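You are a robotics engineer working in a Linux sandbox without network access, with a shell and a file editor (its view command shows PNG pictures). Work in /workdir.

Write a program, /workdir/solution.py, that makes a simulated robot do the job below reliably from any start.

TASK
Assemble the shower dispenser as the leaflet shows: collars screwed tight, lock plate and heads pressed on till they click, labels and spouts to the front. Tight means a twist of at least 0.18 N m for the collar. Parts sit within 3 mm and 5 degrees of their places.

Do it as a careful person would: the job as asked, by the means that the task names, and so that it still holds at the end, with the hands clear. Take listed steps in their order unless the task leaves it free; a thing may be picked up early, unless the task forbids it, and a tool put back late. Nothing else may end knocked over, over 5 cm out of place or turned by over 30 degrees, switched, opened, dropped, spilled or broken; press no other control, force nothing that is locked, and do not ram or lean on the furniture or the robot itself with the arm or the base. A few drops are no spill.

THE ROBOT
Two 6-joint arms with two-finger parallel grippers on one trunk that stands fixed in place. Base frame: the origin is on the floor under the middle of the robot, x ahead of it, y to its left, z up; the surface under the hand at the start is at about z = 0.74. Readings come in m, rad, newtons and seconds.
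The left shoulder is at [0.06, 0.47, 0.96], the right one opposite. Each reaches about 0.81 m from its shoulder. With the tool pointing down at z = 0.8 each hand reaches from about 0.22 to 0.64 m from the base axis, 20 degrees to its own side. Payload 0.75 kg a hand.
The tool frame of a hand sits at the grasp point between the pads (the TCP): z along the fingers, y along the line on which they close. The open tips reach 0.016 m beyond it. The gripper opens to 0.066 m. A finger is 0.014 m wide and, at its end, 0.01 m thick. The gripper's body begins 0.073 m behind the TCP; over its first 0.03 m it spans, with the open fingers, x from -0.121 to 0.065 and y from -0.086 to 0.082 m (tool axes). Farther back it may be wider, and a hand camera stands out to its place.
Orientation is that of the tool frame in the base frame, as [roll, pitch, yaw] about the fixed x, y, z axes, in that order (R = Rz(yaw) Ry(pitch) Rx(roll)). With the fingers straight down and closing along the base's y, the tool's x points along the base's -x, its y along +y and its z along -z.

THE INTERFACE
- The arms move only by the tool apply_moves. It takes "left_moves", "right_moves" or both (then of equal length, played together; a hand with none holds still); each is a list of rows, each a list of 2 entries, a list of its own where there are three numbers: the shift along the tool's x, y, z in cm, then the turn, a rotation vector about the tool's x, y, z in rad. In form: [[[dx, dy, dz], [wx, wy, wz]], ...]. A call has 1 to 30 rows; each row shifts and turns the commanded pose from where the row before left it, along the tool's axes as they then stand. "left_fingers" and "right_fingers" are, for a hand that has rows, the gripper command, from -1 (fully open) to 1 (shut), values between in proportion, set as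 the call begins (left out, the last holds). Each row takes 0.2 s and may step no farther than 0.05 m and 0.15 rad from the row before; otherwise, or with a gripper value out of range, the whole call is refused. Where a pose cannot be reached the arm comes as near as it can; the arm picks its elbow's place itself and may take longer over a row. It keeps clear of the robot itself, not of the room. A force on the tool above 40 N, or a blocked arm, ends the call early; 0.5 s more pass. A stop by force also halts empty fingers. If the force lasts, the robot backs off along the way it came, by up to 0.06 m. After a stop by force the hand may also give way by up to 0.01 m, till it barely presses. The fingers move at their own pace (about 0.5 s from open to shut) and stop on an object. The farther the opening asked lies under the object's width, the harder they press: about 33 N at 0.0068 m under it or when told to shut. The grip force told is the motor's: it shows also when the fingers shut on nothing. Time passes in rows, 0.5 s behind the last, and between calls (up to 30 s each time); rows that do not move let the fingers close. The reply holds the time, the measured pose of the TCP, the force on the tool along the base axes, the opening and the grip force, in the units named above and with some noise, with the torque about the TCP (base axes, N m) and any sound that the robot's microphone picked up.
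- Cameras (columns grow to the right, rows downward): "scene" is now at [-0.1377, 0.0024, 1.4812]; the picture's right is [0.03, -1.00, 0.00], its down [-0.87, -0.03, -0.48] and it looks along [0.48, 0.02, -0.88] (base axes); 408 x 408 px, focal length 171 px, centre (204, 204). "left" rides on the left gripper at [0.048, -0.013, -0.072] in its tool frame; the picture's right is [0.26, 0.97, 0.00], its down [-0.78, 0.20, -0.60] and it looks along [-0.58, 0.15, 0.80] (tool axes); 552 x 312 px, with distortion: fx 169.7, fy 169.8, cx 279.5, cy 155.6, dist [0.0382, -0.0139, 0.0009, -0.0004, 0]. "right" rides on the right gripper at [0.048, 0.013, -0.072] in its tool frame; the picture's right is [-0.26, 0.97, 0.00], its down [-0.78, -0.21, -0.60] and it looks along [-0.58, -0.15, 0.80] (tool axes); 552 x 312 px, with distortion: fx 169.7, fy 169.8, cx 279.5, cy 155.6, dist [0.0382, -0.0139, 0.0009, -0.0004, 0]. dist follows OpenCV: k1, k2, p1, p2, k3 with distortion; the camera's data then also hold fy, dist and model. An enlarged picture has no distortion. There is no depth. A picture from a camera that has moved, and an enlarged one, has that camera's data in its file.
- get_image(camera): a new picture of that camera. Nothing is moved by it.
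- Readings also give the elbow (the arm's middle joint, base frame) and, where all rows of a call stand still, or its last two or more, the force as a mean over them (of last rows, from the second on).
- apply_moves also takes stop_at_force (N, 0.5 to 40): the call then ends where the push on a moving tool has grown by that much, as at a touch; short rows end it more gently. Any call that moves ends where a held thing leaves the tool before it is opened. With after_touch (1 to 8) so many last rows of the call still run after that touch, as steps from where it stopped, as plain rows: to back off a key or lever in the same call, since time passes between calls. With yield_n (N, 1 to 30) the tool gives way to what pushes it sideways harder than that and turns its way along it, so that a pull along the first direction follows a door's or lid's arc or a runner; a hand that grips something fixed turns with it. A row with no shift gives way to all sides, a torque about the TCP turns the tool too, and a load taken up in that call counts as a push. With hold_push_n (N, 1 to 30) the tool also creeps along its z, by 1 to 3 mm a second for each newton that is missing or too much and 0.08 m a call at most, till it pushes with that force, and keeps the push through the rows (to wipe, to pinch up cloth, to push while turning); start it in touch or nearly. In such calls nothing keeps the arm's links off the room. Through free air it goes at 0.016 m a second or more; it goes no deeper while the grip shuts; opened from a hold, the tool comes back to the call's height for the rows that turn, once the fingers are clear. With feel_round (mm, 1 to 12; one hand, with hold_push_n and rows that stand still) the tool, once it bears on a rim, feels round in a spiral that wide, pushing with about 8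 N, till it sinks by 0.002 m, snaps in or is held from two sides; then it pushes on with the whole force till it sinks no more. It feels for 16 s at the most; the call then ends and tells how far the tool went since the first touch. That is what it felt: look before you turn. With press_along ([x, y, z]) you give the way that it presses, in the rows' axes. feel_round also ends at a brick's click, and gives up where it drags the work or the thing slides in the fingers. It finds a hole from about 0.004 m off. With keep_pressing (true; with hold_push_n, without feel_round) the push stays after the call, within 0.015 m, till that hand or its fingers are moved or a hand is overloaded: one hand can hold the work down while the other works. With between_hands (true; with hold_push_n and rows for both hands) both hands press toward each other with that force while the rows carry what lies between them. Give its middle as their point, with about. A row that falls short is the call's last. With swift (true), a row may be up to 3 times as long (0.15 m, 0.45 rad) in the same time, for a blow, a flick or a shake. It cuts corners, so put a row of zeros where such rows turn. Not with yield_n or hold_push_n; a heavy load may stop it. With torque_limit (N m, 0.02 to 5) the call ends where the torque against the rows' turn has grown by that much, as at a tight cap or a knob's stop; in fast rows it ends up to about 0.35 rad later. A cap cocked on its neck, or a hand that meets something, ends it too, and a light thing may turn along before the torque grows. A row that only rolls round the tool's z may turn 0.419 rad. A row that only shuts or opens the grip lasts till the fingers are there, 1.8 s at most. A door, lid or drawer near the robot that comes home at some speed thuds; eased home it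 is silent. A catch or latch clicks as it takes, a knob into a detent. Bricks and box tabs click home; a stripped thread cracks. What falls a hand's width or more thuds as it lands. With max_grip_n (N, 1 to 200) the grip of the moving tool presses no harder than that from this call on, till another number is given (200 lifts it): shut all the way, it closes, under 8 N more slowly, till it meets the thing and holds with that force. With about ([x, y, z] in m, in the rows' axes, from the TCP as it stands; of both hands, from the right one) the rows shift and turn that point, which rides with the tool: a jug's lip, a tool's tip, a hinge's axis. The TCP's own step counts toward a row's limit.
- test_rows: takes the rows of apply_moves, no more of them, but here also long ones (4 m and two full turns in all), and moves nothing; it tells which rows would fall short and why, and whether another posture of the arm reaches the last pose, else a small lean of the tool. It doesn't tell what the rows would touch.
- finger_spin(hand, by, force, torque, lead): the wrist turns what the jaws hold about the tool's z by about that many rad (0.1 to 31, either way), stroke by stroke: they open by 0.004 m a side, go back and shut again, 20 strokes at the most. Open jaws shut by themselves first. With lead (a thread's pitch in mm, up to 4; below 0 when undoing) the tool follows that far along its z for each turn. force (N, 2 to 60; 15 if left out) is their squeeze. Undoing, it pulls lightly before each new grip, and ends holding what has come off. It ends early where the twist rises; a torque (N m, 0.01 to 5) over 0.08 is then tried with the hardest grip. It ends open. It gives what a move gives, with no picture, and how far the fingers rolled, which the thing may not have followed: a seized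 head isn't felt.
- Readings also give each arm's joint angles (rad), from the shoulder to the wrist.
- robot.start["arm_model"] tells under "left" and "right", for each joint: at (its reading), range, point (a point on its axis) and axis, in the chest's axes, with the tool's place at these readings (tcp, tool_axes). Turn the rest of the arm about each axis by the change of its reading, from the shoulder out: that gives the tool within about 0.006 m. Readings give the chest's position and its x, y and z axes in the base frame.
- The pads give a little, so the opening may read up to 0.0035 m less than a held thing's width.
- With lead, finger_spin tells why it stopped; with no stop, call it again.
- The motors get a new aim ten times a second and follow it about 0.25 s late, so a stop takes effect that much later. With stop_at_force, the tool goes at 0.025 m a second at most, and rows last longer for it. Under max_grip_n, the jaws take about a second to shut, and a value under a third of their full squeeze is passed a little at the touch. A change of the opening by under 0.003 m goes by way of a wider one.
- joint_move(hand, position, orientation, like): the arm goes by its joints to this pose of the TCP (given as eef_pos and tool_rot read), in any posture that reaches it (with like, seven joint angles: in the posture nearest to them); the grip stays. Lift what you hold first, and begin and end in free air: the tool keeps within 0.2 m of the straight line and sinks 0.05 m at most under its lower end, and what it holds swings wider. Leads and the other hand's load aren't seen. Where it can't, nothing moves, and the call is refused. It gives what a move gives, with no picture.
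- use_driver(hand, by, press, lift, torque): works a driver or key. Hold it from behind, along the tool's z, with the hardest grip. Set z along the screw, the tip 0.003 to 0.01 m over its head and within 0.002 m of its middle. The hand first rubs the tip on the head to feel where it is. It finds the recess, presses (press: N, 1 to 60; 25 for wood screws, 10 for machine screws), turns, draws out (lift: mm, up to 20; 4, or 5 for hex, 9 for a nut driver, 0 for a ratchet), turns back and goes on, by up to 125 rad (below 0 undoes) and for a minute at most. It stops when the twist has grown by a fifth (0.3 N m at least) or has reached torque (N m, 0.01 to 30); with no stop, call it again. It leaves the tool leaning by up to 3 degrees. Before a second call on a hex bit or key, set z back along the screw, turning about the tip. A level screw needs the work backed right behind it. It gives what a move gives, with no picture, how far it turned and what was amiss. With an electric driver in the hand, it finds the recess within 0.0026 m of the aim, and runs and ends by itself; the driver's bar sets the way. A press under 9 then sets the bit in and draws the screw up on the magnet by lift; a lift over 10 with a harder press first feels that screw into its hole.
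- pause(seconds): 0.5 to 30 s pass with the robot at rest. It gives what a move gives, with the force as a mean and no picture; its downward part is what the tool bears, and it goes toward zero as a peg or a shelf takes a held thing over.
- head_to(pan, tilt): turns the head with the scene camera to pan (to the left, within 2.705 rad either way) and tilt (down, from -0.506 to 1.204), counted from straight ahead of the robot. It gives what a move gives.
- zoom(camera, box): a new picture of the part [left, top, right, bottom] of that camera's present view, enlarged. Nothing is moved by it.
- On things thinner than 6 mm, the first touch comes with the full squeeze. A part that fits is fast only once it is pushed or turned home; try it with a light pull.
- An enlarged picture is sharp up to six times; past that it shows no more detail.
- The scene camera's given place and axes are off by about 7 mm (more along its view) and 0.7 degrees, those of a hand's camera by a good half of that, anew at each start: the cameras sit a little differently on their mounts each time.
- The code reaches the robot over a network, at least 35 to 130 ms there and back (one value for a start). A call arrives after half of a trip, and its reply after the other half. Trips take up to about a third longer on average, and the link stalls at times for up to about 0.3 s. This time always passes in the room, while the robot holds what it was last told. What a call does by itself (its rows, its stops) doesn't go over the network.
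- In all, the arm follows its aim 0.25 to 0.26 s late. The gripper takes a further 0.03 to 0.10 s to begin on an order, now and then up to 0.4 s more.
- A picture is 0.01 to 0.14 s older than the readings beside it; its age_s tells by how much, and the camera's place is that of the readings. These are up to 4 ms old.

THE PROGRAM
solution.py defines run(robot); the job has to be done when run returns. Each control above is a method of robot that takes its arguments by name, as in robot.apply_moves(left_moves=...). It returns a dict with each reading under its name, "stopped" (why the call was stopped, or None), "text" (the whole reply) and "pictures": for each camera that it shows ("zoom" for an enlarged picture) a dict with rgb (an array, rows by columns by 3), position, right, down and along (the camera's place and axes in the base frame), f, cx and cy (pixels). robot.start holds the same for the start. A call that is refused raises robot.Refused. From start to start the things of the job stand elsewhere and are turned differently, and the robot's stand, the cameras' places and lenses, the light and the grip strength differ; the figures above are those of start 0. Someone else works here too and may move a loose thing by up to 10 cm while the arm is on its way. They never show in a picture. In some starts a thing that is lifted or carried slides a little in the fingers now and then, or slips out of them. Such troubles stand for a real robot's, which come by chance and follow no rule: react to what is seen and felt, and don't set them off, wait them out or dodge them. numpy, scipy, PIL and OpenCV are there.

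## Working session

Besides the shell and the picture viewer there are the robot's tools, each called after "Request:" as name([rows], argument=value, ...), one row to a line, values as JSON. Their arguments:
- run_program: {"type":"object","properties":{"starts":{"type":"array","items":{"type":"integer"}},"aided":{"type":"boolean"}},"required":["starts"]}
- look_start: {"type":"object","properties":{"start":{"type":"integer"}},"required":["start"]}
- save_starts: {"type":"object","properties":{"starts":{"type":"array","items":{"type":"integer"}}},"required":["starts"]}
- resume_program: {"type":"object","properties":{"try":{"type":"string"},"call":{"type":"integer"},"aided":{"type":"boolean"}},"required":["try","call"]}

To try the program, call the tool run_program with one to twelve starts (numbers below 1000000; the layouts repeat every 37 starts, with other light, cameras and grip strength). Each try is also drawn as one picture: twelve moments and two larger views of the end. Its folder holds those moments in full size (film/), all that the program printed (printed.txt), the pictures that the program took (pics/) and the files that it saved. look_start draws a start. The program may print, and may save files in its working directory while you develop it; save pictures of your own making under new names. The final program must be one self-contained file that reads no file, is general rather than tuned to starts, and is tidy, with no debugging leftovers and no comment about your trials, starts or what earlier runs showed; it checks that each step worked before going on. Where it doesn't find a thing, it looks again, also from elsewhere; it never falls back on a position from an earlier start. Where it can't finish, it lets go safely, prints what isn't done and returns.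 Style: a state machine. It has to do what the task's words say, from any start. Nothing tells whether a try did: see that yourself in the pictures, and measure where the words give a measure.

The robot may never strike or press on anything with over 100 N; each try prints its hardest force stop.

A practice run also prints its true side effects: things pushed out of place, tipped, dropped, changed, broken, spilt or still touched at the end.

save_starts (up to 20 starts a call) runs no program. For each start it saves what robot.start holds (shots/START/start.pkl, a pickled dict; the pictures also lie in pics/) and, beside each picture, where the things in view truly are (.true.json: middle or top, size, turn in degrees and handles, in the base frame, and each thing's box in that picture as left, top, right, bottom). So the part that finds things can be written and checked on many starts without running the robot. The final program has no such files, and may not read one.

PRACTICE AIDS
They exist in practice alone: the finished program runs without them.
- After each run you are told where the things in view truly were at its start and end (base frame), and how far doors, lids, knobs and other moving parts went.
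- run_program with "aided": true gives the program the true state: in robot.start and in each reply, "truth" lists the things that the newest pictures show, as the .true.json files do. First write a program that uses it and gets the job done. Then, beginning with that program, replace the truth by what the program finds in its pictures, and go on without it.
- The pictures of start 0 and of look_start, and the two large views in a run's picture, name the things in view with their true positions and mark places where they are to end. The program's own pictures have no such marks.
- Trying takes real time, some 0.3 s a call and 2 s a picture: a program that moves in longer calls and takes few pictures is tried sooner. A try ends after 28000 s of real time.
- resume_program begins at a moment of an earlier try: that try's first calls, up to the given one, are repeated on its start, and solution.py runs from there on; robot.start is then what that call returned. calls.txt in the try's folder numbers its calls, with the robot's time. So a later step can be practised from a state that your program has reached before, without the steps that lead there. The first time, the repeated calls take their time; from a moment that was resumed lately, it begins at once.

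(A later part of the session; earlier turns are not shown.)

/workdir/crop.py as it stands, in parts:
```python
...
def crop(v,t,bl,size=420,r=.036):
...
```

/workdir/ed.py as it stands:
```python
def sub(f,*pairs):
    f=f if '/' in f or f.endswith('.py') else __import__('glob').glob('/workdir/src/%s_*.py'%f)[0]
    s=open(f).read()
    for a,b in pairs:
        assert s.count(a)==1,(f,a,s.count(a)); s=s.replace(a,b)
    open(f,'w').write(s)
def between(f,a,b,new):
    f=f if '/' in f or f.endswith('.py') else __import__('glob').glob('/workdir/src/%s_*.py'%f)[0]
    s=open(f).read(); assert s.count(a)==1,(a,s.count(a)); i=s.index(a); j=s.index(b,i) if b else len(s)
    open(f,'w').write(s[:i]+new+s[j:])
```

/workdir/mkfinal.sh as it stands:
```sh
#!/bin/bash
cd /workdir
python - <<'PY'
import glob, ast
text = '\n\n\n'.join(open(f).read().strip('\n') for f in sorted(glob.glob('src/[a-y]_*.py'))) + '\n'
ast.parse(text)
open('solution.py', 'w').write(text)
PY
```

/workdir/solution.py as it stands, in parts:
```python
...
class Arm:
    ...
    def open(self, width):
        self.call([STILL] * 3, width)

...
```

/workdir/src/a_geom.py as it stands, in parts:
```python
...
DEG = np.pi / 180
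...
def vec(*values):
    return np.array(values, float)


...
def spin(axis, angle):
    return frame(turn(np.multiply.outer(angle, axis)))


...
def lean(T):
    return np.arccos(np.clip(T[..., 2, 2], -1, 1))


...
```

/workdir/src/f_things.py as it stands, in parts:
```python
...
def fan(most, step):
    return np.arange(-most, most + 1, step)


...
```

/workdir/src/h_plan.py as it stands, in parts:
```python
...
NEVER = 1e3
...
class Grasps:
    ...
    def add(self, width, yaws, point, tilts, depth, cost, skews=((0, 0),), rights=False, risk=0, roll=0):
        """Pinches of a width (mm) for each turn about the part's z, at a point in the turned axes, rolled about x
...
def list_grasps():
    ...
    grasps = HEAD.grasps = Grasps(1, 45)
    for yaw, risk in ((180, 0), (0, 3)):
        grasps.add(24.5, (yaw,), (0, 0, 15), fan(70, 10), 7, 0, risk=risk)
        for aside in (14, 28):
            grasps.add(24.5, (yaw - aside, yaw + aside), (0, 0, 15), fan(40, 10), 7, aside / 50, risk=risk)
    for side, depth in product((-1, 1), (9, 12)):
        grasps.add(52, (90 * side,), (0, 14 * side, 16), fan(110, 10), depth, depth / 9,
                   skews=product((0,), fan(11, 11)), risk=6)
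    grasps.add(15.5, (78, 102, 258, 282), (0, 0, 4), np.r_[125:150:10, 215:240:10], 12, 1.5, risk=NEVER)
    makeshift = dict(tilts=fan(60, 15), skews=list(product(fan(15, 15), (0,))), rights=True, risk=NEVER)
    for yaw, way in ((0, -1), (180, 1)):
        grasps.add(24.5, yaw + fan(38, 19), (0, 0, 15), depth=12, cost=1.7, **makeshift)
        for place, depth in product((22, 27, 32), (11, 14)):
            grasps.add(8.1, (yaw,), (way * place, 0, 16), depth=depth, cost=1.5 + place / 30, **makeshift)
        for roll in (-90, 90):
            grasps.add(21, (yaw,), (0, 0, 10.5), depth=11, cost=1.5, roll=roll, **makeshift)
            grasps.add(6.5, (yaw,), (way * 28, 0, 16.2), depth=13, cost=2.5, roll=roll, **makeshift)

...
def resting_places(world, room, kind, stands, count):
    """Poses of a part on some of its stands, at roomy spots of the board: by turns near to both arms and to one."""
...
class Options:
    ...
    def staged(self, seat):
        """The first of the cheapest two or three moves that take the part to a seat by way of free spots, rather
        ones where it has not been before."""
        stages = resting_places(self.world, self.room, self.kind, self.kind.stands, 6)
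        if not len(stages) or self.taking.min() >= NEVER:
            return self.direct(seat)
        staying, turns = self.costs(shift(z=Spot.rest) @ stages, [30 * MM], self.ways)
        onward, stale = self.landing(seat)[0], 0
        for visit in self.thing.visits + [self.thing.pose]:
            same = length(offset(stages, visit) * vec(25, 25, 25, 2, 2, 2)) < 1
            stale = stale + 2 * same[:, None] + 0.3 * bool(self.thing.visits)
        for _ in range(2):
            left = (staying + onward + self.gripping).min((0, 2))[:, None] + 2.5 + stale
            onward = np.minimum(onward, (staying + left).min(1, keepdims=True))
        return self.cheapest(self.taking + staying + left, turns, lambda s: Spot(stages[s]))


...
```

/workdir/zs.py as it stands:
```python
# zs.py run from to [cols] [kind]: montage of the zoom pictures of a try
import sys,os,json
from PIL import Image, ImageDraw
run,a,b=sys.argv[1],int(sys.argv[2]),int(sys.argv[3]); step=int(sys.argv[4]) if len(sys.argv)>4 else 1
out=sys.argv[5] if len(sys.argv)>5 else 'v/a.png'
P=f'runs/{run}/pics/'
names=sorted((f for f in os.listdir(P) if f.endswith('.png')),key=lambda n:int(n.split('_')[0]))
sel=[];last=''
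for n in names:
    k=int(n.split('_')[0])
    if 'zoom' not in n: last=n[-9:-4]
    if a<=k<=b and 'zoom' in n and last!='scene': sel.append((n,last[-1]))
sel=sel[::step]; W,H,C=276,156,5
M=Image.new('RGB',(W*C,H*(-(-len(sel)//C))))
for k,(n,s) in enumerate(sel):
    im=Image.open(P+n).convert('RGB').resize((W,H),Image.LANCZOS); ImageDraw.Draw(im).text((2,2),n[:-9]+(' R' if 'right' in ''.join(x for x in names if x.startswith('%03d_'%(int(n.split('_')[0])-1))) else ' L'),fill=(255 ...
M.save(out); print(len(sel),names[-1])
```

```bash
cd /workdir; python - <<'E'
from ed import *
sub('h',('''    grasps.add(15.5, (78, 102, 258, 282), (0, 0, 4), np.r_[125:150:10, 215:240:10], 12, 1.5, risk=NEVER)
''','''    grasps.add(15.5, (90, 270), (0, 0, 4), 180 + fan(45, 7.5), 12, 1.5, risk=NEVER)
'''),
('''        ones where it has not been before."""
        stages = resting_places(self.world, self.room, self.kind, self.kind.stands, 6)
''','''        ones where it has not been before. A part that is upside down may be left to tip over on its side."""
        tipping = spin(X, vec(105, -105) * DEG)[:2 * (lean(self.thing.pose) > 150 * DEG)]
        stages = resting_places(self.world, self.room, self.kind, np.vstack([self.kind.stands, tipping]), 6)
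'''))
E
python t65.py; python t64.py
```

```text
green bottle; blue bottle; orange bottle; pump in the green bottle; pump in the blue bottle; pump in the orange bottle; collar on the green bottle; collar on the blue bottle; collar on the orange bottle; lock plate; head on the pump in the green bottle; head on the pump in the blue bottle; [-0.02 -0.24  0.01]
credit 0.47 [ -33.11 -232.5    10.53] 179.4000110907881 -42.95618915691261
5 [1001.5     1.72] [1000. 1000.]
324 [1000. 1000.] [2001.5  1001.72]
[-0.   -0.13  0.99] [-1.  0.  0.] [1001.5     2.16] [1000. 1000.]
[-0. -0.  1.] [-1.  0.  0.] [1001.5    1.8] [1000. 1000.]
[0.   0.13 0.99] [-1.  0.  0.] [1001.5     1.73] [1000. 1000.]
[0.   0.26 0.97] [-1.  0.  0.] [1001.5     1.72] [1000. 1000.]
[0.   0.38 0.92] [-1.  0.  0.] [1001.5    2.5] [1000. 1000.]
[0.  0.3] 0.38231524045991855
green bottle; blue bottle; orange bottle; pump in the green bottle; pump in the blue bottle; pump in the orange bottle; collar on the green bottle; collar on the blue bottle; collar on the orange bottle; lock plate; head on the pump in the green bottle; head on the pump in the blue bottle; [-0.02 -0.24  0.01]
credit 0.47 [ -33.11 -232.5    10.53] 179.4000110907881 -42.95618915691261
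cost 24.0 right 0.0155 stage take z [-0.25 -0.28 -0.92] stand lean 105.0 [ -43.01 -338.61   16.57] place z [-0.51  0.61 -0.61] [-0.77 -0.64 -0.  ] 24.3s
cost 15.8 right 0.021 stage take z [ 0.17 -0.2  -0.97] stand lean 89.99999999999999 [ -76.27 -335.06   12.08] place z [-0.2  -0.07 -0.98] [-0.34  0.94  0.  ] 14.2s
cost 10.8 right 0.052000000000000005 stage take z [-0.23  0.6  -0.77] stand lean 1.4787793334710982e-06 [ -73.07 -335.24    0.  ] place z [-0.12 -0.76 -0.64] [ 0.99 -0.16  0.  ] 14.5s
```

```bash
cd /workdir; ./mkfinal.sh; awk 'length>120' solution.py | wc -l; python -m pyflakes solution.py 2>&1 | head; python -c "
import solution; print('ok')"; mkdir -p bak/s15; cp -r src solution.py bak/s15/; diff bak/s14/solution.py solution.py; md5sum solution.py; ls runs | grep -E 'start(209[7-9]|210[0-8])$'
```

```text
0
python3.13: No module named pyflakes
ok
1384a1385,1388
>     def seats_near(self, thing, point, within=45 * MM):
>         return [seat for seat in self.seats
>                 if seat.takes(thing) and length(thing.kind.centre(seat.pose) - point) < within]
> 
1508,1509c1512,1513
<         a wide search, patch by patch. A rival pose has to be beaten. What the scene camera takes for a part where a
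<         closer look has shown none counts for less."""
---
>         a wide search, patch by patch. A rival pose has to be beaten. A hand's camera judges only the seat that it is
>         aimed at. What the scene camera takes for a part where a closer look has shown none counts for less."""
1513c1517,1518
<         for home in kind.homes + [shift(z=seat.rest) @ seat.pose for seat in self.seats if seat.takes(thing)]:
---
>         seats = self.seats_near(thing, near) if fingers else self.seats_near(thing, near, np.inf)
>         for home in kind.homes + [shift(z=seat.rest) @ seat.pose for seat in seats]:
1520,1522c1525,1526
<             for seat in self.seats:
<                 if seat.takes(thing) and length(kind.centre(seat.pose) - near) < 45 * MM:
<                     results += perched(thing, views, blockers, seat.pose)
---
>             for seat in self.seats_near(thing, near):
>                 results += perched(thing, views, blockers, seat.pose)
1805a1810
>     grasps.add(15.5, (90, 270), (0, 0, 4), 180 + fan(45, 7.5), 12, 1.5, risk=NEVER)
1972,1973c1977,1979
<         ones where it has not been before."""
<         stages = resting_places(self.world, self.room, self.kind, self.kind.stands, 6)
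---
>         ones where it has not been before. A part that is upside down may be left to tip over on its side."""
>         tipping = spin(X, vec(105, -105) * DEG)[:2 * (lean(self.thing.pose) > 150 * DEG)]
>         stages = resting_places(self.world, self.room, self.kind, np.vstack([self.kind.stands, tipping]), 6)
2095c2101,2102
<     has to match closely, as it looks much the same tipped on its nose. Tells whether the part has stayed put."""
---
>     has to match closely, as it looks much the same tipped on its nose; and a collar's tilt hardly shows from above,
>     so one that seems askew on a neck is sought too. Tells whether the part has stayed put."""
2103c2110,2111
<     if thing.credit < (0.8 if thing.kind is HEAD and thing.pose[2, 3] < PEG_TOP * MM / 2 else GOOD):
---
>     askew = thing.kind is COLLAR and world.seats_near(thing, thing.centre) and not world.seat_under(thing)
>     if askew or thing.credit < (0.8 if thing.kind is HEAD and thing.pose[2, 3] < PEG_TOP * MM / 2 else GOOD):
2112a2121,2125
> def to_be_had(world, move):
>     """Looks whether a part is still where the move expects it, with room for the hand, and not in a seat after all."""
>     return examine(world, move.arm, move.thing) and move.has_room(world) and not world.seat_under(move.thing)
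> 
> 
2114c2127
<     """Goes to a part and grips it. Tells whether the part was still where the move expected it."""
---
>     """Goes to a part and grips it. Tells whether the part was to be had."""
2118c2131
<     if not (examine(world, arm, thing) and move.has_room(world)):
---
>     if not to_be_had(world, move):
2122c2135
<     if not (examine(world, arm, thing) and move.has_room(world)):
---
>     if not to_be_had(world, move):
4b4f080ee3af0fc9efa9ff7d1ab50ce5  solution.py
```

Request:
run_program(starts=[2097,2098,2099,2100,2101,2102,2103,2104,2105,2106,2107,2108])

```text
start 2097: the program ran to its end; ended at 1300 s after 1037 calls; force stops 0; side effects: none; picture: runs/044_start2097/film.png
truly, at the start (base frame, m): shampoo bottle middle [0.361, 0.3, 0.803], turned -163.0 degrees; pump middle [0.465, 0.34, 0.816], turned -90.0 degrees; conditioner bottle middle [0.559, 0.354, 0.793], turned 174.0 degrees; pump middle [0.465, 0.28, 0.816], turned -90.0 degrees; body wash bottle middle [0.277, 0.227, 0.803], turned 14.0 degrees; pump middle [0.465, 0.22, 0.816], turned -90.0 degrees; collar middle [0.29, -0.155, 0.758], turned -90.0 degrees; pump head middle [0.468, -0.159, 0.758], turned -153.0 degrees; collar middle [0.29, -0.215, 0.758], turned -90.0 degrees; pump head middle [0.441, -0.235, 0.772], turned -90.0 degrees; collar middle [0.29, -0.275, 0.758], turned -90.0 degrees; pump head middle [0.441, -0.295, 0.772], turned -90.0 degrees; lock plate middle [0.46, 0.01, 0.766], turned -90.0 degrees; dispenser bracket middle [0.295, 0.04, 0.806], turned -90.0 degrees; dispenser parts board middle [0.365, 0.04, 0.792], turned -90.0 degrees; leaflet middle [0.69, 0.034, 0.873], turned -91.0 degrees
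truly, at the end (base frame, m): shampoo bottle middle [0.296, 0.105, 0.811], turned -90.0 degrees; pump middle [0.296, -0.023, 0.836], turned -105.0 degrees; conditioner bottle middle [0.296, 0.04, 0.811], turned -90.0 degrees; pump middle [0.296, 0.105, 0.836], turned -47.0 degrees; body wash bottle middle [0.297, -0.023, 0.811], turned -90.0 degrees; pump middle [0.296, 0.04, 0.836], turned 148.0 degrees; collar middle [0.296, 0.04, 0.862], turned 3.0 degrees; pump head middle [0.282, 0.106, 0.896], turned -92.0 degrees; collar middle [0.297, -0.023, 0.862], turned 154.0 degrees; pump head middle [0.282, -0.023, 0.896], turned -90.0 degrees; collar middle [0.296, 0.105, 0.862], turned -44.0 degrees; pump head middle [0.282, 0.04, 0.896], turned -90.0 degrees; lock plate middle [0.296, 0.041, 0.854], turned 90.0 degrees; yellow cloth middle [0.369, 0.565, 0.746]
Trouble: the fingers have met something beside the orange bottle.
The dispenser is assembled.

start 2098: the program ran to its end; ended at 1222 s after 1000 calls; force stops 0; side effects: none; picture: runs/044_start2098/film.png
truly, at the start (base frame, m): shampoo bottle middle [0.484, 0.023, 0.803], turned 18.0 degrees; pump middle [0.565, 0.24, 0.816], turned -90.0 degrees; conditioner bottle middle [0.524, 0.311, 0.803], turned 176.0 degrees; pump middle [0.565, 0.18, 0.816], turned -90.0 degrees; body wash bottle middle [0.423, 0.252, 0.803], turned 71.0 degrees; pump middle [0.565, 0.12, 0.816], turned -90.0 degrees; collar middle [0.39, -0.255, 0.758], turned -90.0 degrees; pump head middle [0.541, -0.275, 0.772], turned -90.0 degrees; collar middle [0.379, -0.312, 0.758], turned 163.0 degrees; pump head middle [0.541, -0.335, 0.772], turned -90.0 degrees; collar middle [0.39, -0.375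, 0.758], turned -90.0 degrees; pump head middle [0.541, -0.395, 0.772], turned -90.0 degrees; lock plate middle [0.56, -0.09, 0.766], turned -90.0 degrees; dispenser bracket middle [0.395, -0.06, 0.806], turned -90.0 degrees; dispenser parts board middle [0.465, -0.06, 0.792], turned -90.0 degrees
truly, at the end (base frame, m): shampoo bottle middle [0.397, 0.004, 0.811], turned -90.0 degrees; pump middle [0.396, 0.004, 0.836], turned -47.0 degrees; conditioner bottle middle [0.397, -0.059, 0.811], turned -90.0 degrees; pump middle [0.396, -0.059, 0.836], turned 175.0 degrees; body wash bottle middle [0.396, -0.124, 0.811], turned -90.0 degrees; pump middle [0.396, -0.124, 0.836], turned -116.0 degrees; collar middle [0.397, 0.004, 0.862], turned -55.0 degrees; pump head middle [0.383, 0.004, 0.896], turned -90.0 degrees; collar middle [0.396, -0.124, 0.862], turned -40.0 degrees; pump head middle [0.382, -0.124, 0.896], turned -89.0 degrees; collar middle [0.397, -0.059, 0.862], turned -12.0 degrees; pump head middle [0.383, -0.059, 0.896], turned -89.0 degrees; lock plate middle [0.397, -0.06, 0.854], turned -90.0 degrees
Trouble: the pump is not to be made out in the fingers.
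Trouble: the pump is not to be made out in the fingers.
The dispenser is assembled.

start 2099: the program ran to its end; ended at 1216 s after 1040 calls; force stops 0; side effects: none; picture: runs/044_start2099/film.png
truly, at the start (base frame, m): shampoo bottle middle [0.263, 0.06, 0.803], turned -88.0 degrees; pump middle [0.515, 0.34, 0.816], turned -90.0 degrees; conditioner bottle middle [0.266, 0.302, 0.803], turned -54.0 degrees; pump middle [0.515, 0.28, 0.816], turned -90.0 degrees; body wash bottle middle [0.295, 0.414, 0.803], turned -10.0 degrees; pump middle [0.515, 0.22, 0.816], turned -90.0 degrees; collar middle [0.34, -0.155, 0.758], turned -90.0 degrees; pump head middle [0.531, -0.17, 0.758], turned 143.0 degrees; collar middle [0.34, -0.215, 0.758], turned -90.0 degrees; pump head middle [0.491, -0.235, 0.772], turned -90.0 degrees; collar middle [0.34, -0.275, 0.758], turned -90.0 degrees; pump head middle [0.491, -0.295, 0.772], turned -90.0 degrees; lock plate middle [0.51, 0.01, 0.766], turned -90.0 degrees; dispenser bracket middle [0.345, 0.04, 0.806], turned -90.0 degrees; dispenser parts board middle [0.415, 0.04, 0.792], turned -90.0 degrees
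truly, at the end (base frame, m): shampoo bottle middle [0.347, 0.103, 0.811], turned -90.0 degrees; conditioner bottle middle [0.346, 0.039, 0.811], turned -90.0 degrees; pump middle [0.347, -0.025, 0.836], turned 59.0 degrees; body wash bottle middle [0.346, -0.025, 0.811], turned -90.0 degrees; pump middle [0.347, 0.103, 0.836], turned 179.0 degrees; collar middle [0.347, 0.103, 0.862], turned 4.0 degrees; pump head middle [0.333, 0.103, 0.896], turned -90.0 degrees; collar middle [0.346, -0.025, 0.862], turned 38.0 degrees; pump head middle [0.333, 0.039, 0.896], turned -90.0 degrees; collar middle [0.346, 0.039, 0.862], turned -158.0 degrees; pump head middle [0.333, -0.025, 0.896], turned -91.0 degrees; lock plate middle [0.346, 0.039, 0.854], turned -90.0 degrees; yellow cloth middle [0.419, 0.565, 0.746]
The dispenser is assembled.

start 2100: the program ran to its end; ended at 1281 s after 1030 calls; force stops 0; side effects: none; picture: runs/044_start2100/film.png
truly, at the start (base frame, m): shampoo bottle middle [0.617, 0.236, 0.791], turned -89.0 degrees; pump middle [0.515, 0.34, 0.816], turned -90.0 degrees; conditioner bottle middle [0.539, 0.409, 0.803], turned -74.0 degrees; pump middle [0.515, 0.28, 0.816], turned -90.0 degrees; body wash bottle middle [0.428, 0.325, 0.803], turned -113.0 degrees; pump middle [0.515, 0.22, 0.816], turned -90.0 degrees; collar middle [0.34, -0.155, 0.758], turned -90.0 degrees; pump head middle [0.491, -0.175, 0.772], turned -90.0 degrees; collar middle [0.34, -0.215, 0.758], turned -90.0 degrees; pump head middle [0.491, -0.235, 0.772], turned -90.0 degrees; collar middle [0.326, -0.294, 0.758], turned 175.0 degrees; pump head middle [0.491, -0.295, 0.772], turned -90.0 degrees; lock plate middle [0.51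, 0.01, 0.766], turned -90.0 degrees; dispenser bracket middle [0.345, 0.04, 0.806], turned -90.0 degrees; dispenser parts board middle [0.415, 0.04, 0.792], turned -90.0 degrees; leaflet middle [0.733, 0.054, 0.873], turned -89.0 degrees
truly, at the end (base frame, m): shampoo bottle middle [0.346, 0.104, 0.811], turned -90.0 degrees; pump middle [0.347, 0.104, 0.836], turned -76.0 degrees; conditioner bottle middle [0.346, 0.04, 0.811], turned -90.0 degrees; pump middle [0.346, -0.025, 0.836], turned -1.0 degrees; body wash bottle middle [0.346, -0.025, 0.811], turned -90.0 degrees; pump middle [0.347, 0.04, 0.836], turned -31.0 degrees; collar middle [0.346, 0.04, 0.862], turned 37.0 degrees; pump head middle [0.333, 0.04, 0.896], turned -90.0 degrees; collar middle [0.346, -0.025, 0.862], turned -85.0 degrees; pump head middle [0.333, -0.025, 0.896], turned -90.0 degrees; collar middle [0.346, 0.104, 0.862], turned -104.0 degrees; pump head middle [0.333, 0.104, 0.896], turned -90.0 degrees; lock plate middle [0.346, 0.039, 0.854], turned -90.0 degrees; yellow cloth middle [0.419, 0.565, 0.746]
The dispenser is assembled.

start 2101: the program ran to its end; ended at 1357 s after 1102 calls; force stops 0; side effects: none; picture: runs/044_start2101/film.png
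truly, at the start (base frame, m): shampoo bottle middle [0.307, 0.161, 0.803], turned -110.0 degrees; pump middle [0.515, 0.24, 0.816], turned -90.0 degrees; conditioner bottle middle [0.263, -0.087, 0.803], turned 121.0 degrees; pump middle [0.515, 0.18, 0.816], turned -90.0 degrees; body wash bottle middle [0.656, 0.191, 0.765], turned 74.0 degrees; pump middle [0.515, 0.12, 0.816], turned -90.0 degrees; collar middle [0.34, -0.255, 0.758], turned -90.0 degrees; pump head middle [0.491, -0.275, 0.772], turned -90.0 degrees; collar middle [0.34, -0.315, 0.758], turned -90.0 degrees; pump head middle [0.491, -0.335, 0.772], turned -90.0 degrees; collar middle [0.334, -0.363, 0.758], turned 104.0 degrees; pump head middle [0.491, -0.395, 0.772], turned -90.0 degrees; lock plate middle [0.51, -0.09, 0.766], turned -90.0 degrees; dispenser bracket middle [0.345, -0.06, 0.806], turned -90.0 degrees; dispenser parts board middle [0.415, -0.06, 0.792], turned -90.0 degrees
truly, at the end (base frame, m): shampoo bottle middle [0.347, 0.005, 0.811], turned -90.0 degrees; conditioner bottle middle [0.346, -0.059, 0.811], turned -90.0 degrees; pump middle [0.347, -0.058, 0.836], turned -44.0 degrees; body wash bottle middle [0.347, -0.123, 0.811], turned -90.0 degrees; pump middle [0.347, -0.122, 0.836], turned -61.0 degrees; collar middle [0.347, 0.005, 0.862], turned 157.0 degrees; pump head middle [0.332, 0.005, 0.896], turned -90.0 degrees; collar middle [0.347, -0.123, 0.862], turned 111.0 degrees; pump head middle [0.333, -0.122, 0.896], turned -90.0 degrees; collar middle [0.346, -0.059, 0.862], turned -39.0 degrees; pump head middle [0.333, -0.058, 0.896], turned -90.0 degrees; lock plate middle [0.346, -0.058, 0.854], turned -90.0 degrees
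Trouble: the part has slipped in the right hand.
Trouble: the part has slipped in the right hand.
Trouble: the part has slipped in the right hand.
The dispenser is assembled.

start 2102: the program ran to its end; ended at 1381 s after 1233 calls; force stops 0; side effects: none; picture: runs/044_start2102/film.png
truly, at the start (base frame, m): shampoo bottle middle [0.471, 0.32, 0.803], turned 11.0 degrees; pump middle [0.565, 0.29, 0.816], turned -90.0 degrees; conditioner bottle middle [0.349, 0.163, 0.803], turned 93.0 degrees; body wash bottle middle [0.486, 0.116, 0.803], turned -23.0 degrees; collar middle [0.407, -0.208, 0.758], turned -79.0 degrees; pump head middle [0.541, -0.225, 0.772], turned -90.0 degrees; collar middle [0.39, -0.265, 0.758], turned -90.0 degrees; pump head middle [0.541, -0.285, 0.772], turned -90.0 degrees; collar middle [0.39, -0.325, 0.758], turned -90.0 degrees; lock plate middle [0.56, -0.04, 0.766], turned -90.0 degrees; dispenser bracket middle [0.395, -0.01, 0.806], turned -90.0 degrees; dispenser parts board middle [0.465, -0.01, 0.792], turned -90.0 degrees; yellow cloth middle [0.469, 0.515, 0.746]
truly, at the end (base frame, m): shampoo bottle middle [0.396, 0.055, 0.811], turned -90.0 degrees; conditioner bottle middle [0.397, -0.009, 0.811], turned -90.0 degrees; pump middle [0.396, -0.074, 0.836], turned -172.0 degrees; body wash bottle middle [0.396, -0.074, 0.811], turned -90.0 degrees; pump middle [0.396, -0.009, 0.836], turned -166.0 degrees; collar middle [0.396, 0.055, 0.862], turned 2.0 degrees; pump head middle [0.383, -0.009, 0.896], turned -89.0 degrees; collar middle [0.396, -0.074, 0.862], turned 51.0 degrees; pump head middle [0.382, -0.075, 0.896], turned -89.0 degrees; collar middle [0.397, -0.009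, 0.862], turned -113.0 degrees; pump head middle [0.382, 0.055, 0.896], turned -91.0 degrees; lock plate middle [0.396, -0.01, 0.854], turned -90.0 degrees
Trouble: the orange bottle is not to be made out in the fingers.
Trouble: the plate does not go into its place.
Trouble: the plate does not go into its place.
The dispenser is assembled.

start 2103: the program ran to its end; ended at 1101 s after 908 calls; force stops 0; side effects: none; picture: runs/044_start2103/film.png
truly, at the start (base frame, m): shampoo bottle middle [0.354, 0.237, 0.803], turned -160.0 degrees; pump middle [0.415, 0.29, 0.816], turned -90.0 degrees; conditioner bottle middle [0.369, 0.369, 0.803], turned 11.0 degrees; pump middle [0.415, 0.23, 0.816], turned -90.0 degrees; body wash bottle middle [0.249, 0.361, 0.803], turned 153.0 degrees; pump middle [0.415, 0.17, 0.816], turned -90.0 degrees; collar middle [0.24, -0.205, 0.758], turned -90.0 degrees; pump head middle [0.391, -0.225, 0.772], turned -90.0 degrees; collar middle [0.24, -0.265, 0.758], turned -90.0 degrees; pump head middle [0.373, -0.283, 0.76], turned -45.0 degrees; collar middle [0.24, -0.325, 0.758], turned -90.0 degrees; pump head middle [0.391, -0.345, 0.772], turned -90.0 degrees; lock plate middle [0.41, -0.04, 0.766], turned -90.0 degrees; dispenser bracket middle [0.245, -0.01, 0.806], turned -90.0 degrees; dispenser parts board middle [0.315, -0.01, 0.792], turned -90.0 degrees; leaflet middle [0.648, 0.102, 0.873], turned -102.0 degrees
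truly, at the end (base frame, m): shampoo bottle middle [0.246, 0.054, 0.811], turned -90.0 degrees; pump middle [0.246, -0.011, 0.836], turned 42.0 degrees; conditioner bottle middle [0.246, -0.01, 0.811], turned -90.0 degrees; pump middle [0.246, -0.074, 0.836], turned -17.0 degrees; body wash bottle middle [0.246, -0.074, 0.811], turned -90.0 degrees; pump middle [0.247, 0.053, 0.836], turned -117.0 degrees; collar middle [0.246, -0.01, 0.862], turned 125.0 degrees; pump head middle [0.232, -0.074, 0.896], turned -90.0 degrees; collar middle [0.246, 0.054, 0.862], turned -139.0 degrees; pump head middle [0.233, 0.053, 0.896], turned -89.0 degrees; collar middle [0.246, -0.074, 0.862], turned -41.0 degrees; pump head middle [0.233, -0.01, 0.896], turned -90.0 degrees; lock plate middle [0.246, -0.01, 0.854], turned -90.0 degrees; yellow cloth middle [0.319, 0.515, 0.746]
The dispenser is assembled.

start 2104: the program ran to its end; ended at 1139 s after 905 calls; force stops 0; side effects: none; picture: runs/044_start2104/film.png
truly, at the start (base frame, m): shampoo bottle middle [0.372, 0.397, 0.803], turned -98.0 degrees; pump middle [0.565, 0.34, 0.816], turned -90.0 degrees; conditioner bottle middle [0.352, 0.258, 0.803], turned -1.0 degrees; pump middle [0.565, 0.28, 0.816], turned -90.0 degrees; body wash bottle middle [0.465, 0.23, 0.803], turned 69.0 degrees; pump middle [0.565, 0.22, 0.816], turned -90.0 degrees; collar middle [0.39, -0.155, 0.758], turned -90.0 degrees; pump head middle [0.541, -0.175, 0.772], turned -90.0 degrees; collar middle [0.39, -0.215, 0.758], turned -90.0 degrees; pump head middle [0.541, -0.235, 0.772], turned -90.0 degrees; collar middle [0.39, -0.275, 0.758], turned -90.0 degrees; pump head middle [0.541, -0.295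, 0.772], turned -90.0 degrees; lock plate middle [0.56, 0.01, 0.766], turned -90.0 degrees; dispenser bracket middle [0.395, 0.04, 0.806], turned -90.0 degrees; dispenser parts board middle [0.465, 0.04, 0.792], turned -90.0 degrees
truly, at the end (base frame, m): shampoo bottle middle [0.397, 0.104, 0.811], turned -90.0 degrees; pump middle [0.398, 0.039, 0.836], turned -63.0 degrees; conditioner bottle middle [0.397, 0.04, 0.811], turned -90.0 degrees; body wash bottle middle [0.396, -0.024, 0.811], turned -90.0 degrees; pump middle [0.396, -0.024, 0.836], turned 164.0 degrees; collar middle [0.397, 0.104, 0.862], turned -9.0 degrees; pump head middle [0.384, 0.039, 0.896], turned -90.0 degrees; collar middle [0.396, -0.024, 0.862], turned 156.0 degrees; pump head middle [0.382, -0.024, 0.896], turned -90.0 degrees; collar middle [0.397, 0.04, 0.862], turned -128.0 degrees; pump head middle [0.383, 0.103, 0.896], turned -91.0 degrees; lock plate middle [0.397, 0.04, 0.854], turned -90.0 degrees
Trouble: the plate has not stayed in its place.
The dispenser is assembled.

start 2105: the program ran to its end; ended at 1097 s after 908 calls; force stops 0; side effects: none; picture: runs/044_start2105/film.png
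truly, at the start (base frame, m): shampoo bottle middle [0.266, 0.236, 0.803], turned -64.0 degrees; pump middle [0.415, 0.34, 0.816], turned -90.0 degrees; conditioner bottle middle [0.341, 0.139, 0.803], turned 106.0 degrees; pump middle [0.415, 0.28, 0.816], turned -90.0 degrees; body wash bottle middle [0.33, 0.34, 0.803], turned -73.0 degrees; pump middle [0.415, 0.22, 0.816], turned -90.0 degrees; collar middle [0.24, -0.155, 0.758], turned -90.0 degrees; pump head middle [0.435, -0.16, 0.758], turned 94.0 degrees; collar middle [0.24, -0.215, 0.758], turned -90.0 degrees; pump head middle [0.391, -0.235, 0.772], turned -90.0 degrees; collar middle [0.223, -0.273, 0.758], turned 3.0 degrees; pump head middle [0.391, -0.295, 0.772], turned -90.0 degrees; lock plate middle [0.41, 0.01, 0.766], turned -90.0 degrees; dispenser parts board middle [0.315, 0.04, 0.792], turned -90.0 degrees; dispenser bracket middle [0.245, 0.04, 0.806], turned -90.0 degrees; leaflet middle [0.622, 0.082, 0.873], turned -82.0 degrees
truly, at the end (base frame, m): shampoo bottle middle [0.247, 0.104, 0.811], turned -90.0 degrees; conditioner bottle middle [0.246, 0.041, 0.811], turned -90.0 degrees; body wash bottle middle [0.246, -0.023, 0.811], turned -90.0 degrees; pump head middle [0.233, -0.022, 0.896], turned -91.0 degrees; collar middle [0.246, 0.041, 0.862], turned -68.0 degrees; pump head middle [0.233, 0.041, 0.896], turned -90.0 degrees; collar middle [0.246, -0.023, 0.862], turned -7.0 degrees; pump head middle [0.233, 0.104, 0.896], turned -89.0 degrees; lock plate middle [0.246, 0.041, 0.854], turned 90.0 degrees; yellow cloth middle [0.319, 0.565, 0.746]
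The dispenser is assembled.

start 2106: the program ran to its end; ended at 1147 s after 894 calls; force stops 0; side effects: none; picture: runs/044_start2106/film.png
truly, at the start (base frame, m): shampoo bottle middle [0.293, 0.243, 0.803], turned -176.0 degrees; pump middle [0.465, 0.34, 0.816], turned -90.0 degrees; conditioner bottle middle [0.405, 0.303, 0.803], turned 154.0 degrees; pump middle [0.465, 0.28, 0.816], turned -90.0 degrees; body wash bottle middle [0.367, 0.224, 0.803], turned -91.0 degrees; pump middle [0.465, 0.22, 0.816], turned -90.0 degrees; collar middle [0.275, -0.166, 0.758], turned -88.0 degrees; pump head middle [0.441, -0.175, 0.772], turned -90.0 degrees; collar middle [0.29, -0.215, 0.758], turned -90.0 degrees; pump head middle [0.467, -0.231, 0.76], turned -124.0 degrees; collar middle [0.28, -0.292, 0.758], turned 34.0 degrees; pump head middle [0.441, -0.295, 0.772], turned -90.0 degrees; lock plate middle [0.46, 0.01, 0.766], turned -90.0 degrees; dispenser parts board middle [0.365, 0.04, 0.792], turned -90.0 degrees; dispenser bracket middle [0.295, 0.04, 0.806], turned -90.0 degrees; leaflet middle [0.687, 0.087, 0.873], turned -97.0 degrees
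truly, at the end (base frame, m): shampoo bottle middle [0.297, 0.105, 0.811], turned -90.0 degrees; conditioner bottle middle [0.296, 0.041, 0.811], turned -90.0 degrees; body wash bottle middle [0.296, -0.023, 0.811], turned -90.0 degrees; pump middle [0.297, -0.024, 0.836], turned -92.0 degrees; collar middle [0.296, -0.023, 0.862], turned 84.0 degrees; pump head middle [0.282, 0.041, 0.896], turned -90.0 degrees; collar middle [0.296, 0.041, 0.862], turned -158.0 degrees; pump head middle [0.283, 0.105, 0.896], turned -90.0 degrees; collar middle [0.297, 0.105, 0.862], turned 116.0 degrees; pump head middle [0.283, -0.023, 0.896], turned -90.0 degrees; lock plate middle [0.296, 0.041, 0.854], turned 90.0 degrees; yellow cloth middle [0.369, 0.565, 0.746]
The dispenser is assembled.

start 2107: the program ran to its end; ended at 1331 s after 1108 calls; force stops 0; side effects: none; picture: runs/044_start2107/film.png
truly, at the start (base frame, m): shampoo bottle middle [0.382, -0.09, 0.803], turned 65.0 degrees; pump middle [0.465, 0.24, 0.816], turned -90.0 degrees; conditioner bottle middle [0.405, 0.159, 0.803], turned 66.0 degrees; pump middle [0.465, 0.18, 0.816], turned -90.0 degrees; body wash bottle middle [0.255, 0.129, 0.803], turned 161.0 degrees; pump middle [0.465, 0.12, 0.816], turned -90.0 degrees; collar middle [0.301, -0.242, 0.758], turned 151.0 degrees; pump head middle [0.441, -0.275, 0.772], turned -90.0 degrees; collar middle [0.304, -0.312, 0.758], turned 82.0 degrees; pump head middle [0.441, -0.335, 0.772], turned -90.0 degrees; collar middle [0.29, -0.375, 0.758], turned -90.0 degrees; pump head middle [0.441, -0.395, 0.772], turned -90.0 degrees; lock plate middle [0.46, -0.09, 0.766], turned -90.0 degrees; dispenser bracket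 middle [0.295, -0.06, 0.806], turned -90.0 degrees; dispenser parts board middle [0.365, -0.06, 0.792], turned -90.0 degrees; leaflet middle [0.681, -0.134, 0.873], turned -93.0 degrees
truly, at the end (base frame, m): shampoo bottle middle [0.296, 0.005, 0.811], turned -91.0 degrees; pump middle [0.296, -0.123, 0.836], turned 14.0 degrees; conditioner bottle middle [0.295, -0.059, 0.811], turned -90.0 degrees; pump middle [0.295, -0.06, 0.836], turned -30.0 degrees; body wash bottle middle [0.296, -0.122, 0.811], turned -90.0 degrees; pump middle [0.296, 0.006, 0.836], turned -45.0 degrees; collar middle [0.296, 0.005, 0.862], turned -54.0 degrees; pump head middle [0.282, -0.123, 0.896], turned -89.0 degrees; collar middle [0.295, -0.059, 0.862], turned 44.0 degrees; pump head middle [0.281, -0.06, 0.896], turned -89.0 degrees; collar middle [0.296, -0.122, 0.862], turned 171.0 degrees; pump head middle [0.282, 0.005, 0.896], turned -89.0 degrees; lock plate middle [0.296, -0.059, 0.854], turned -90.0 degrees; yellow cloth middle [0.369, 0.465, 0.746]
Trouble: the blue bottle cannot be brought over its place.
Trouble: the pump has not stayed in its place.
The dispenser is assembled.

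start 2108: the program ran to its end; ended at 1503 s after 1238 calls; force stops 0; side effects: none; picture: runs/044_start2108/film.png
truly, at the start (base frame, m): shampoo bottle middle [0.301, 0.34, 0.803], turned 33.0 degrees; pump middle [0.515, 0.34, 0.816], turned -90.0 degrees; conditioner bottle middle [0.431, 0.245, 0.803], turned -127.0 degrees; pump middle [0.515, 0.28, 0.816], turned -90.0 degrees; body wash bottle middle [0.411, 0.334, 0.803], turned 84.0 degrees; pump middle [0.515, 0.22, 0.816], turned -90.0 degrees; collar middle [0.34, -0.155, 0.758], turned -90.0 degrees; pump head middle [0.491, -0.175, 0.772], turned -90.0 degrees; collar middle [0.355, -0.224, 0.758], turned 0.0 degrees; pump head middle [0.501, -0.247, 0.761], turned 86.0 degrees; collar middle [0.34, -0.275, 0.758], turned -90.0 degrees; lock plate middle [0.51, 0.01, 0.766], turned -90.0 degrees; dispenser bracket middle [0.345, 0.04, 0.806], turned -90.0 degrees; dispenser parts board middle [0.415, 0.04, 0.792], turned -90.0 degrees
truly, at the end (base frame, m): shampoo bottle middle [0.347, 0.103, 0.811], turned -90.0 degrees; pump middle [0.347, 0.103, 0.836], turned -151.0 degrees; conditioner bottle middle [0.346, 0.039, 0.811], turned -90.0 degrees; pump middle [0.346, 0.039, 0.836], turned 29.0 degrees; body wash bottle middle [0.346, -0.026, 0.811], turned -90.0 degrees; pump middle [0.346, -0.026, 0.836], turned -29.0 degrees; collar middle [0.347, 0.103, 0.862], turned 9.0 degrees; pump head middle [0.332, 0.039, 0.896], turned -90.0 degrees; collar middle [0.346, -0.026, 0.862], turned -172.0 degrees; pump head middle [0.333, 0.103, 0.896], turned -90.0 degrees; collar middle [0.346, 0.039, 0.862], turned -21.0 degrees; pump head middle [0.333, -0.026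, 0.896], turned -89.0 degrees; lock plate middle [0.346, 0.039, 0.854], turned -90.0 degrees; yellow cloth middle [0.419, 0.565, 0.746]
Trouble: the part has slipped in the right hand.
The dispenser is assembled.
```

```bash
cd /workdir; ls runs/044_start2105 runs/044_start2105/film; md5sum solution.py bak/s15/solution.py
```

```text
runs/044_start2105:
calls.txt
film
film.png
pics
printed.txt
solution.py

runs/044_start2105/film:
00_0s.png
01_46s.png
02_81s.png
03_121s.png
04_171s.png
05_246s.png
06_378s.png
07_529s.png
08_690s.png
09_806s.png
10_941s.png
11_1097s.png
4b4f080ee3af0fc9efa9ff7d1ab50ce5  solution.py
4b4f080ee3af0fc9efa9ff7d1ab50ce5  bak/s15/solution.py
```

View /workdir/runs/044_start2105/film.png

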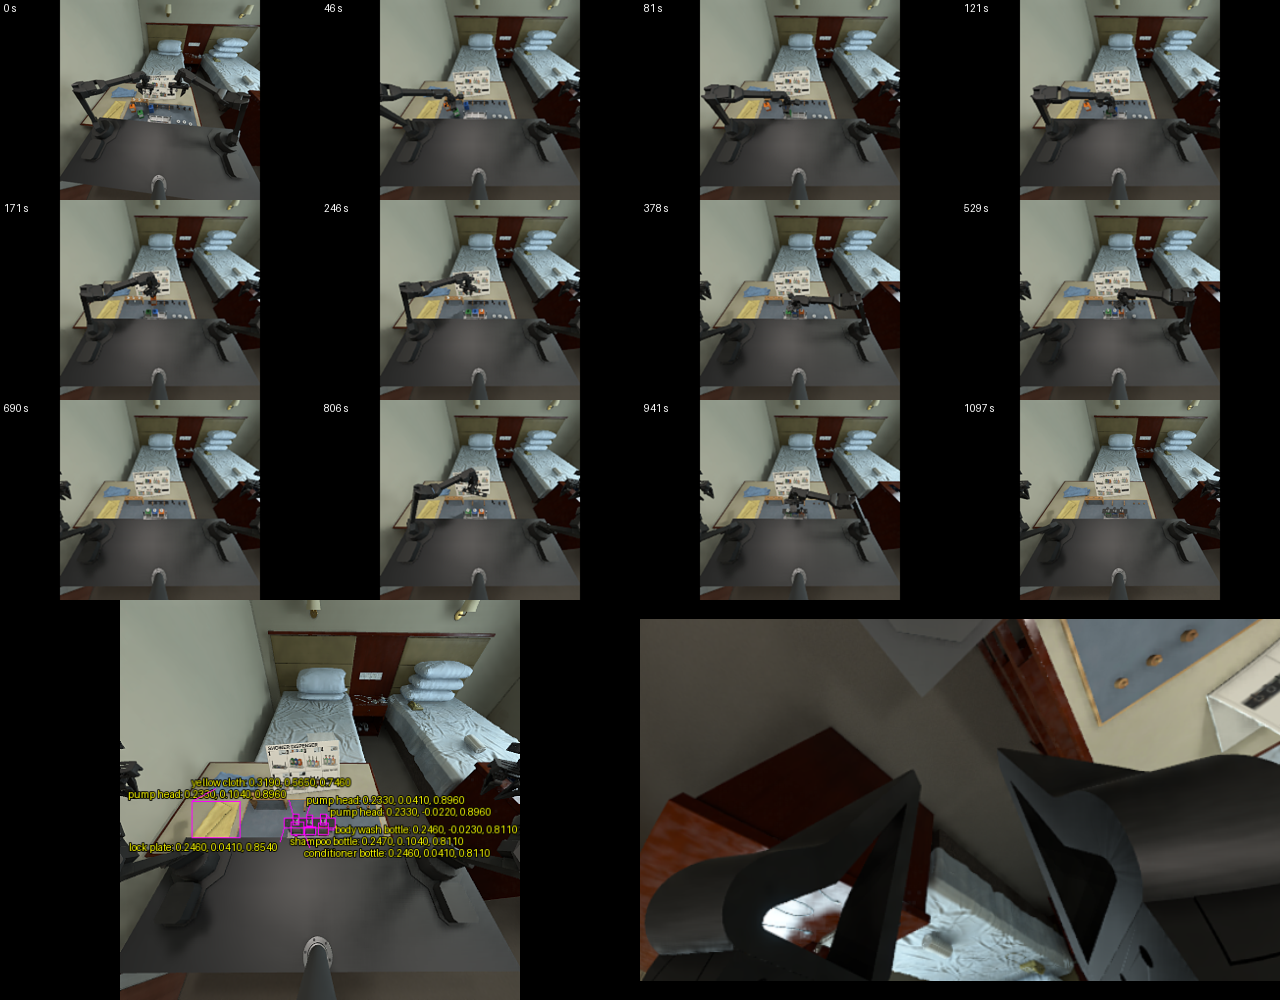

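```bash
cd /workdir; python - <<'E'
import os
from PIL import Image, ImageDraw
W,H=345,195; M=Image.new('RGB',(W*4,H*4))
def names(s):
    P=f'runs/044_start{s}/pics/'; return P,sorted((f for f in os.listdir(P) if f.endswith('.png')),key=lambda n:int(n.split('_')[0]))
for k,s in enumerate(range(2097,2109)):
    P,n=names(s); f=[x for x in n if 'left' in x or 'right' in x][-2]
    im=Image.open(P+f).convert('RGB').crop((120,0,432,176)).resize((W,H),Image.LANCZOS).point(lambda v:255*(v/255)**0.7); ImageDraw.Draw(im).text((2,2),f'{s} {f}',fill=(255,255,0)); M.paste(im,(k%4*W,k//4*H))
P,n=names(2105); z=[x for x in n if 'zoom' in x]
for k,f in enumerate([z[-10],z[-7],z[-4],z[-1]]):
    im=Image.open(P+f).convert('RGB').resize((W,H),Image.LANCZOS).point(lambda v:255*(v/255)**0.7); ImageDraw.Draw(im).text((2,2),f'2105 {f}',fill=(255,255,0)); M.paste(im,(k*W,3*H))
M.save('v/a.png')
E
grep -nE "open\(|pickle|truth|start [0-9]|TODO|debug" solution.py | grep -v "arm.open(\|def open" ; grep -n "print(" solution.py; head -30 solution.py
```

```text
2479:                print('Trouble: %s.' % trouble)
2659:        print('The dispenser is assembled.')
2674:            print('Trouble: %s.' % trouble)
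2675:        print('Not done: %s.' % ', '.join(seat.name for seat in world.seats if not seat.done))
"""Assembles the shower dispenser: three bottles, their pumps and collars, the lock plate and three heads.

All parts are found by fitting their edges to the cameras' pictures, and each hand is placed by what its own camera
shows of the board and the bracket. The state machine is the class Job at the end; all before it is what it uses.
"""
from functools import cached_property
from itertools import permutations, product

import cv2
import numpy as np
from scipy.linalg import block_diag
from scipy.spatial import ConvexHull
from scipy.spatial.transform import Rotation

# ---------------------------------------------------------------- rigid motions (4 x 4 matrices; m, rad)

MM = 0.001
DEG = np.pi / 180
X, Y, Z = np.eye(3)
RANDOM = np.random.default_rng(0)


def vec(*values):
    return np.array(values, float)


def dot(a, b):
    return np.einsum('...i,...i', a, b)
```

View /workdir/v/a.png

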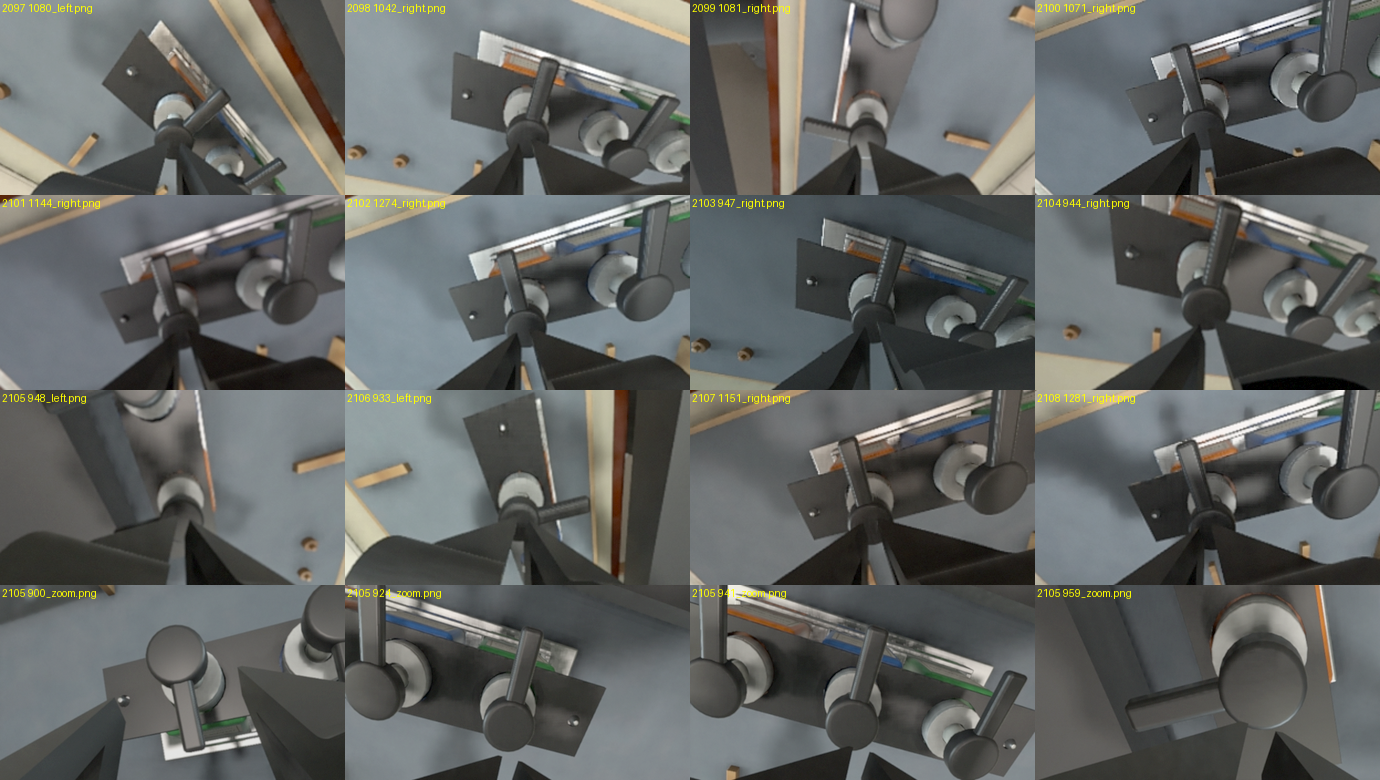

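```bash
cd /workdir; for s in 2101 2108; do ls runs/044_start$s/pics | grep scene.png | sort -n | tr '\n' ' '; echo; done; python zs.py 044_start2101 15 330 1 v/a.png; head -5 runs/044_start2101/calls.txt; grep -il "thud" runs/044_start*/calls.txt runs/044_start*/printed.txt
```

```text
000_scene.png 005_scene.png 007_scene.png 009_scene.png 807_scene.png 837_scene.png 865_scene.png 
000_scene.png 005_scene.png 007_scene.png 009_scene.png 538_scene.png 1037_scene.png 1054_scene.png 1082_scene.png 1104_scene.png 1119_scene.png 
43 1156_zoom.png
1 4.8 s apply_moves
2 8.2 s apply_moves
3 9.3 s head_to
4 9.4 s get_image
5 9.5 s zoom
```

```bash
cd /workdir; python zs.py 044_start2101 785 930 1 v/a.png; python zs.py 044_start2108 1005 1175 1 v/b.png
```

```text
15 1156_zoom.png
25 1293_zoom.png
```

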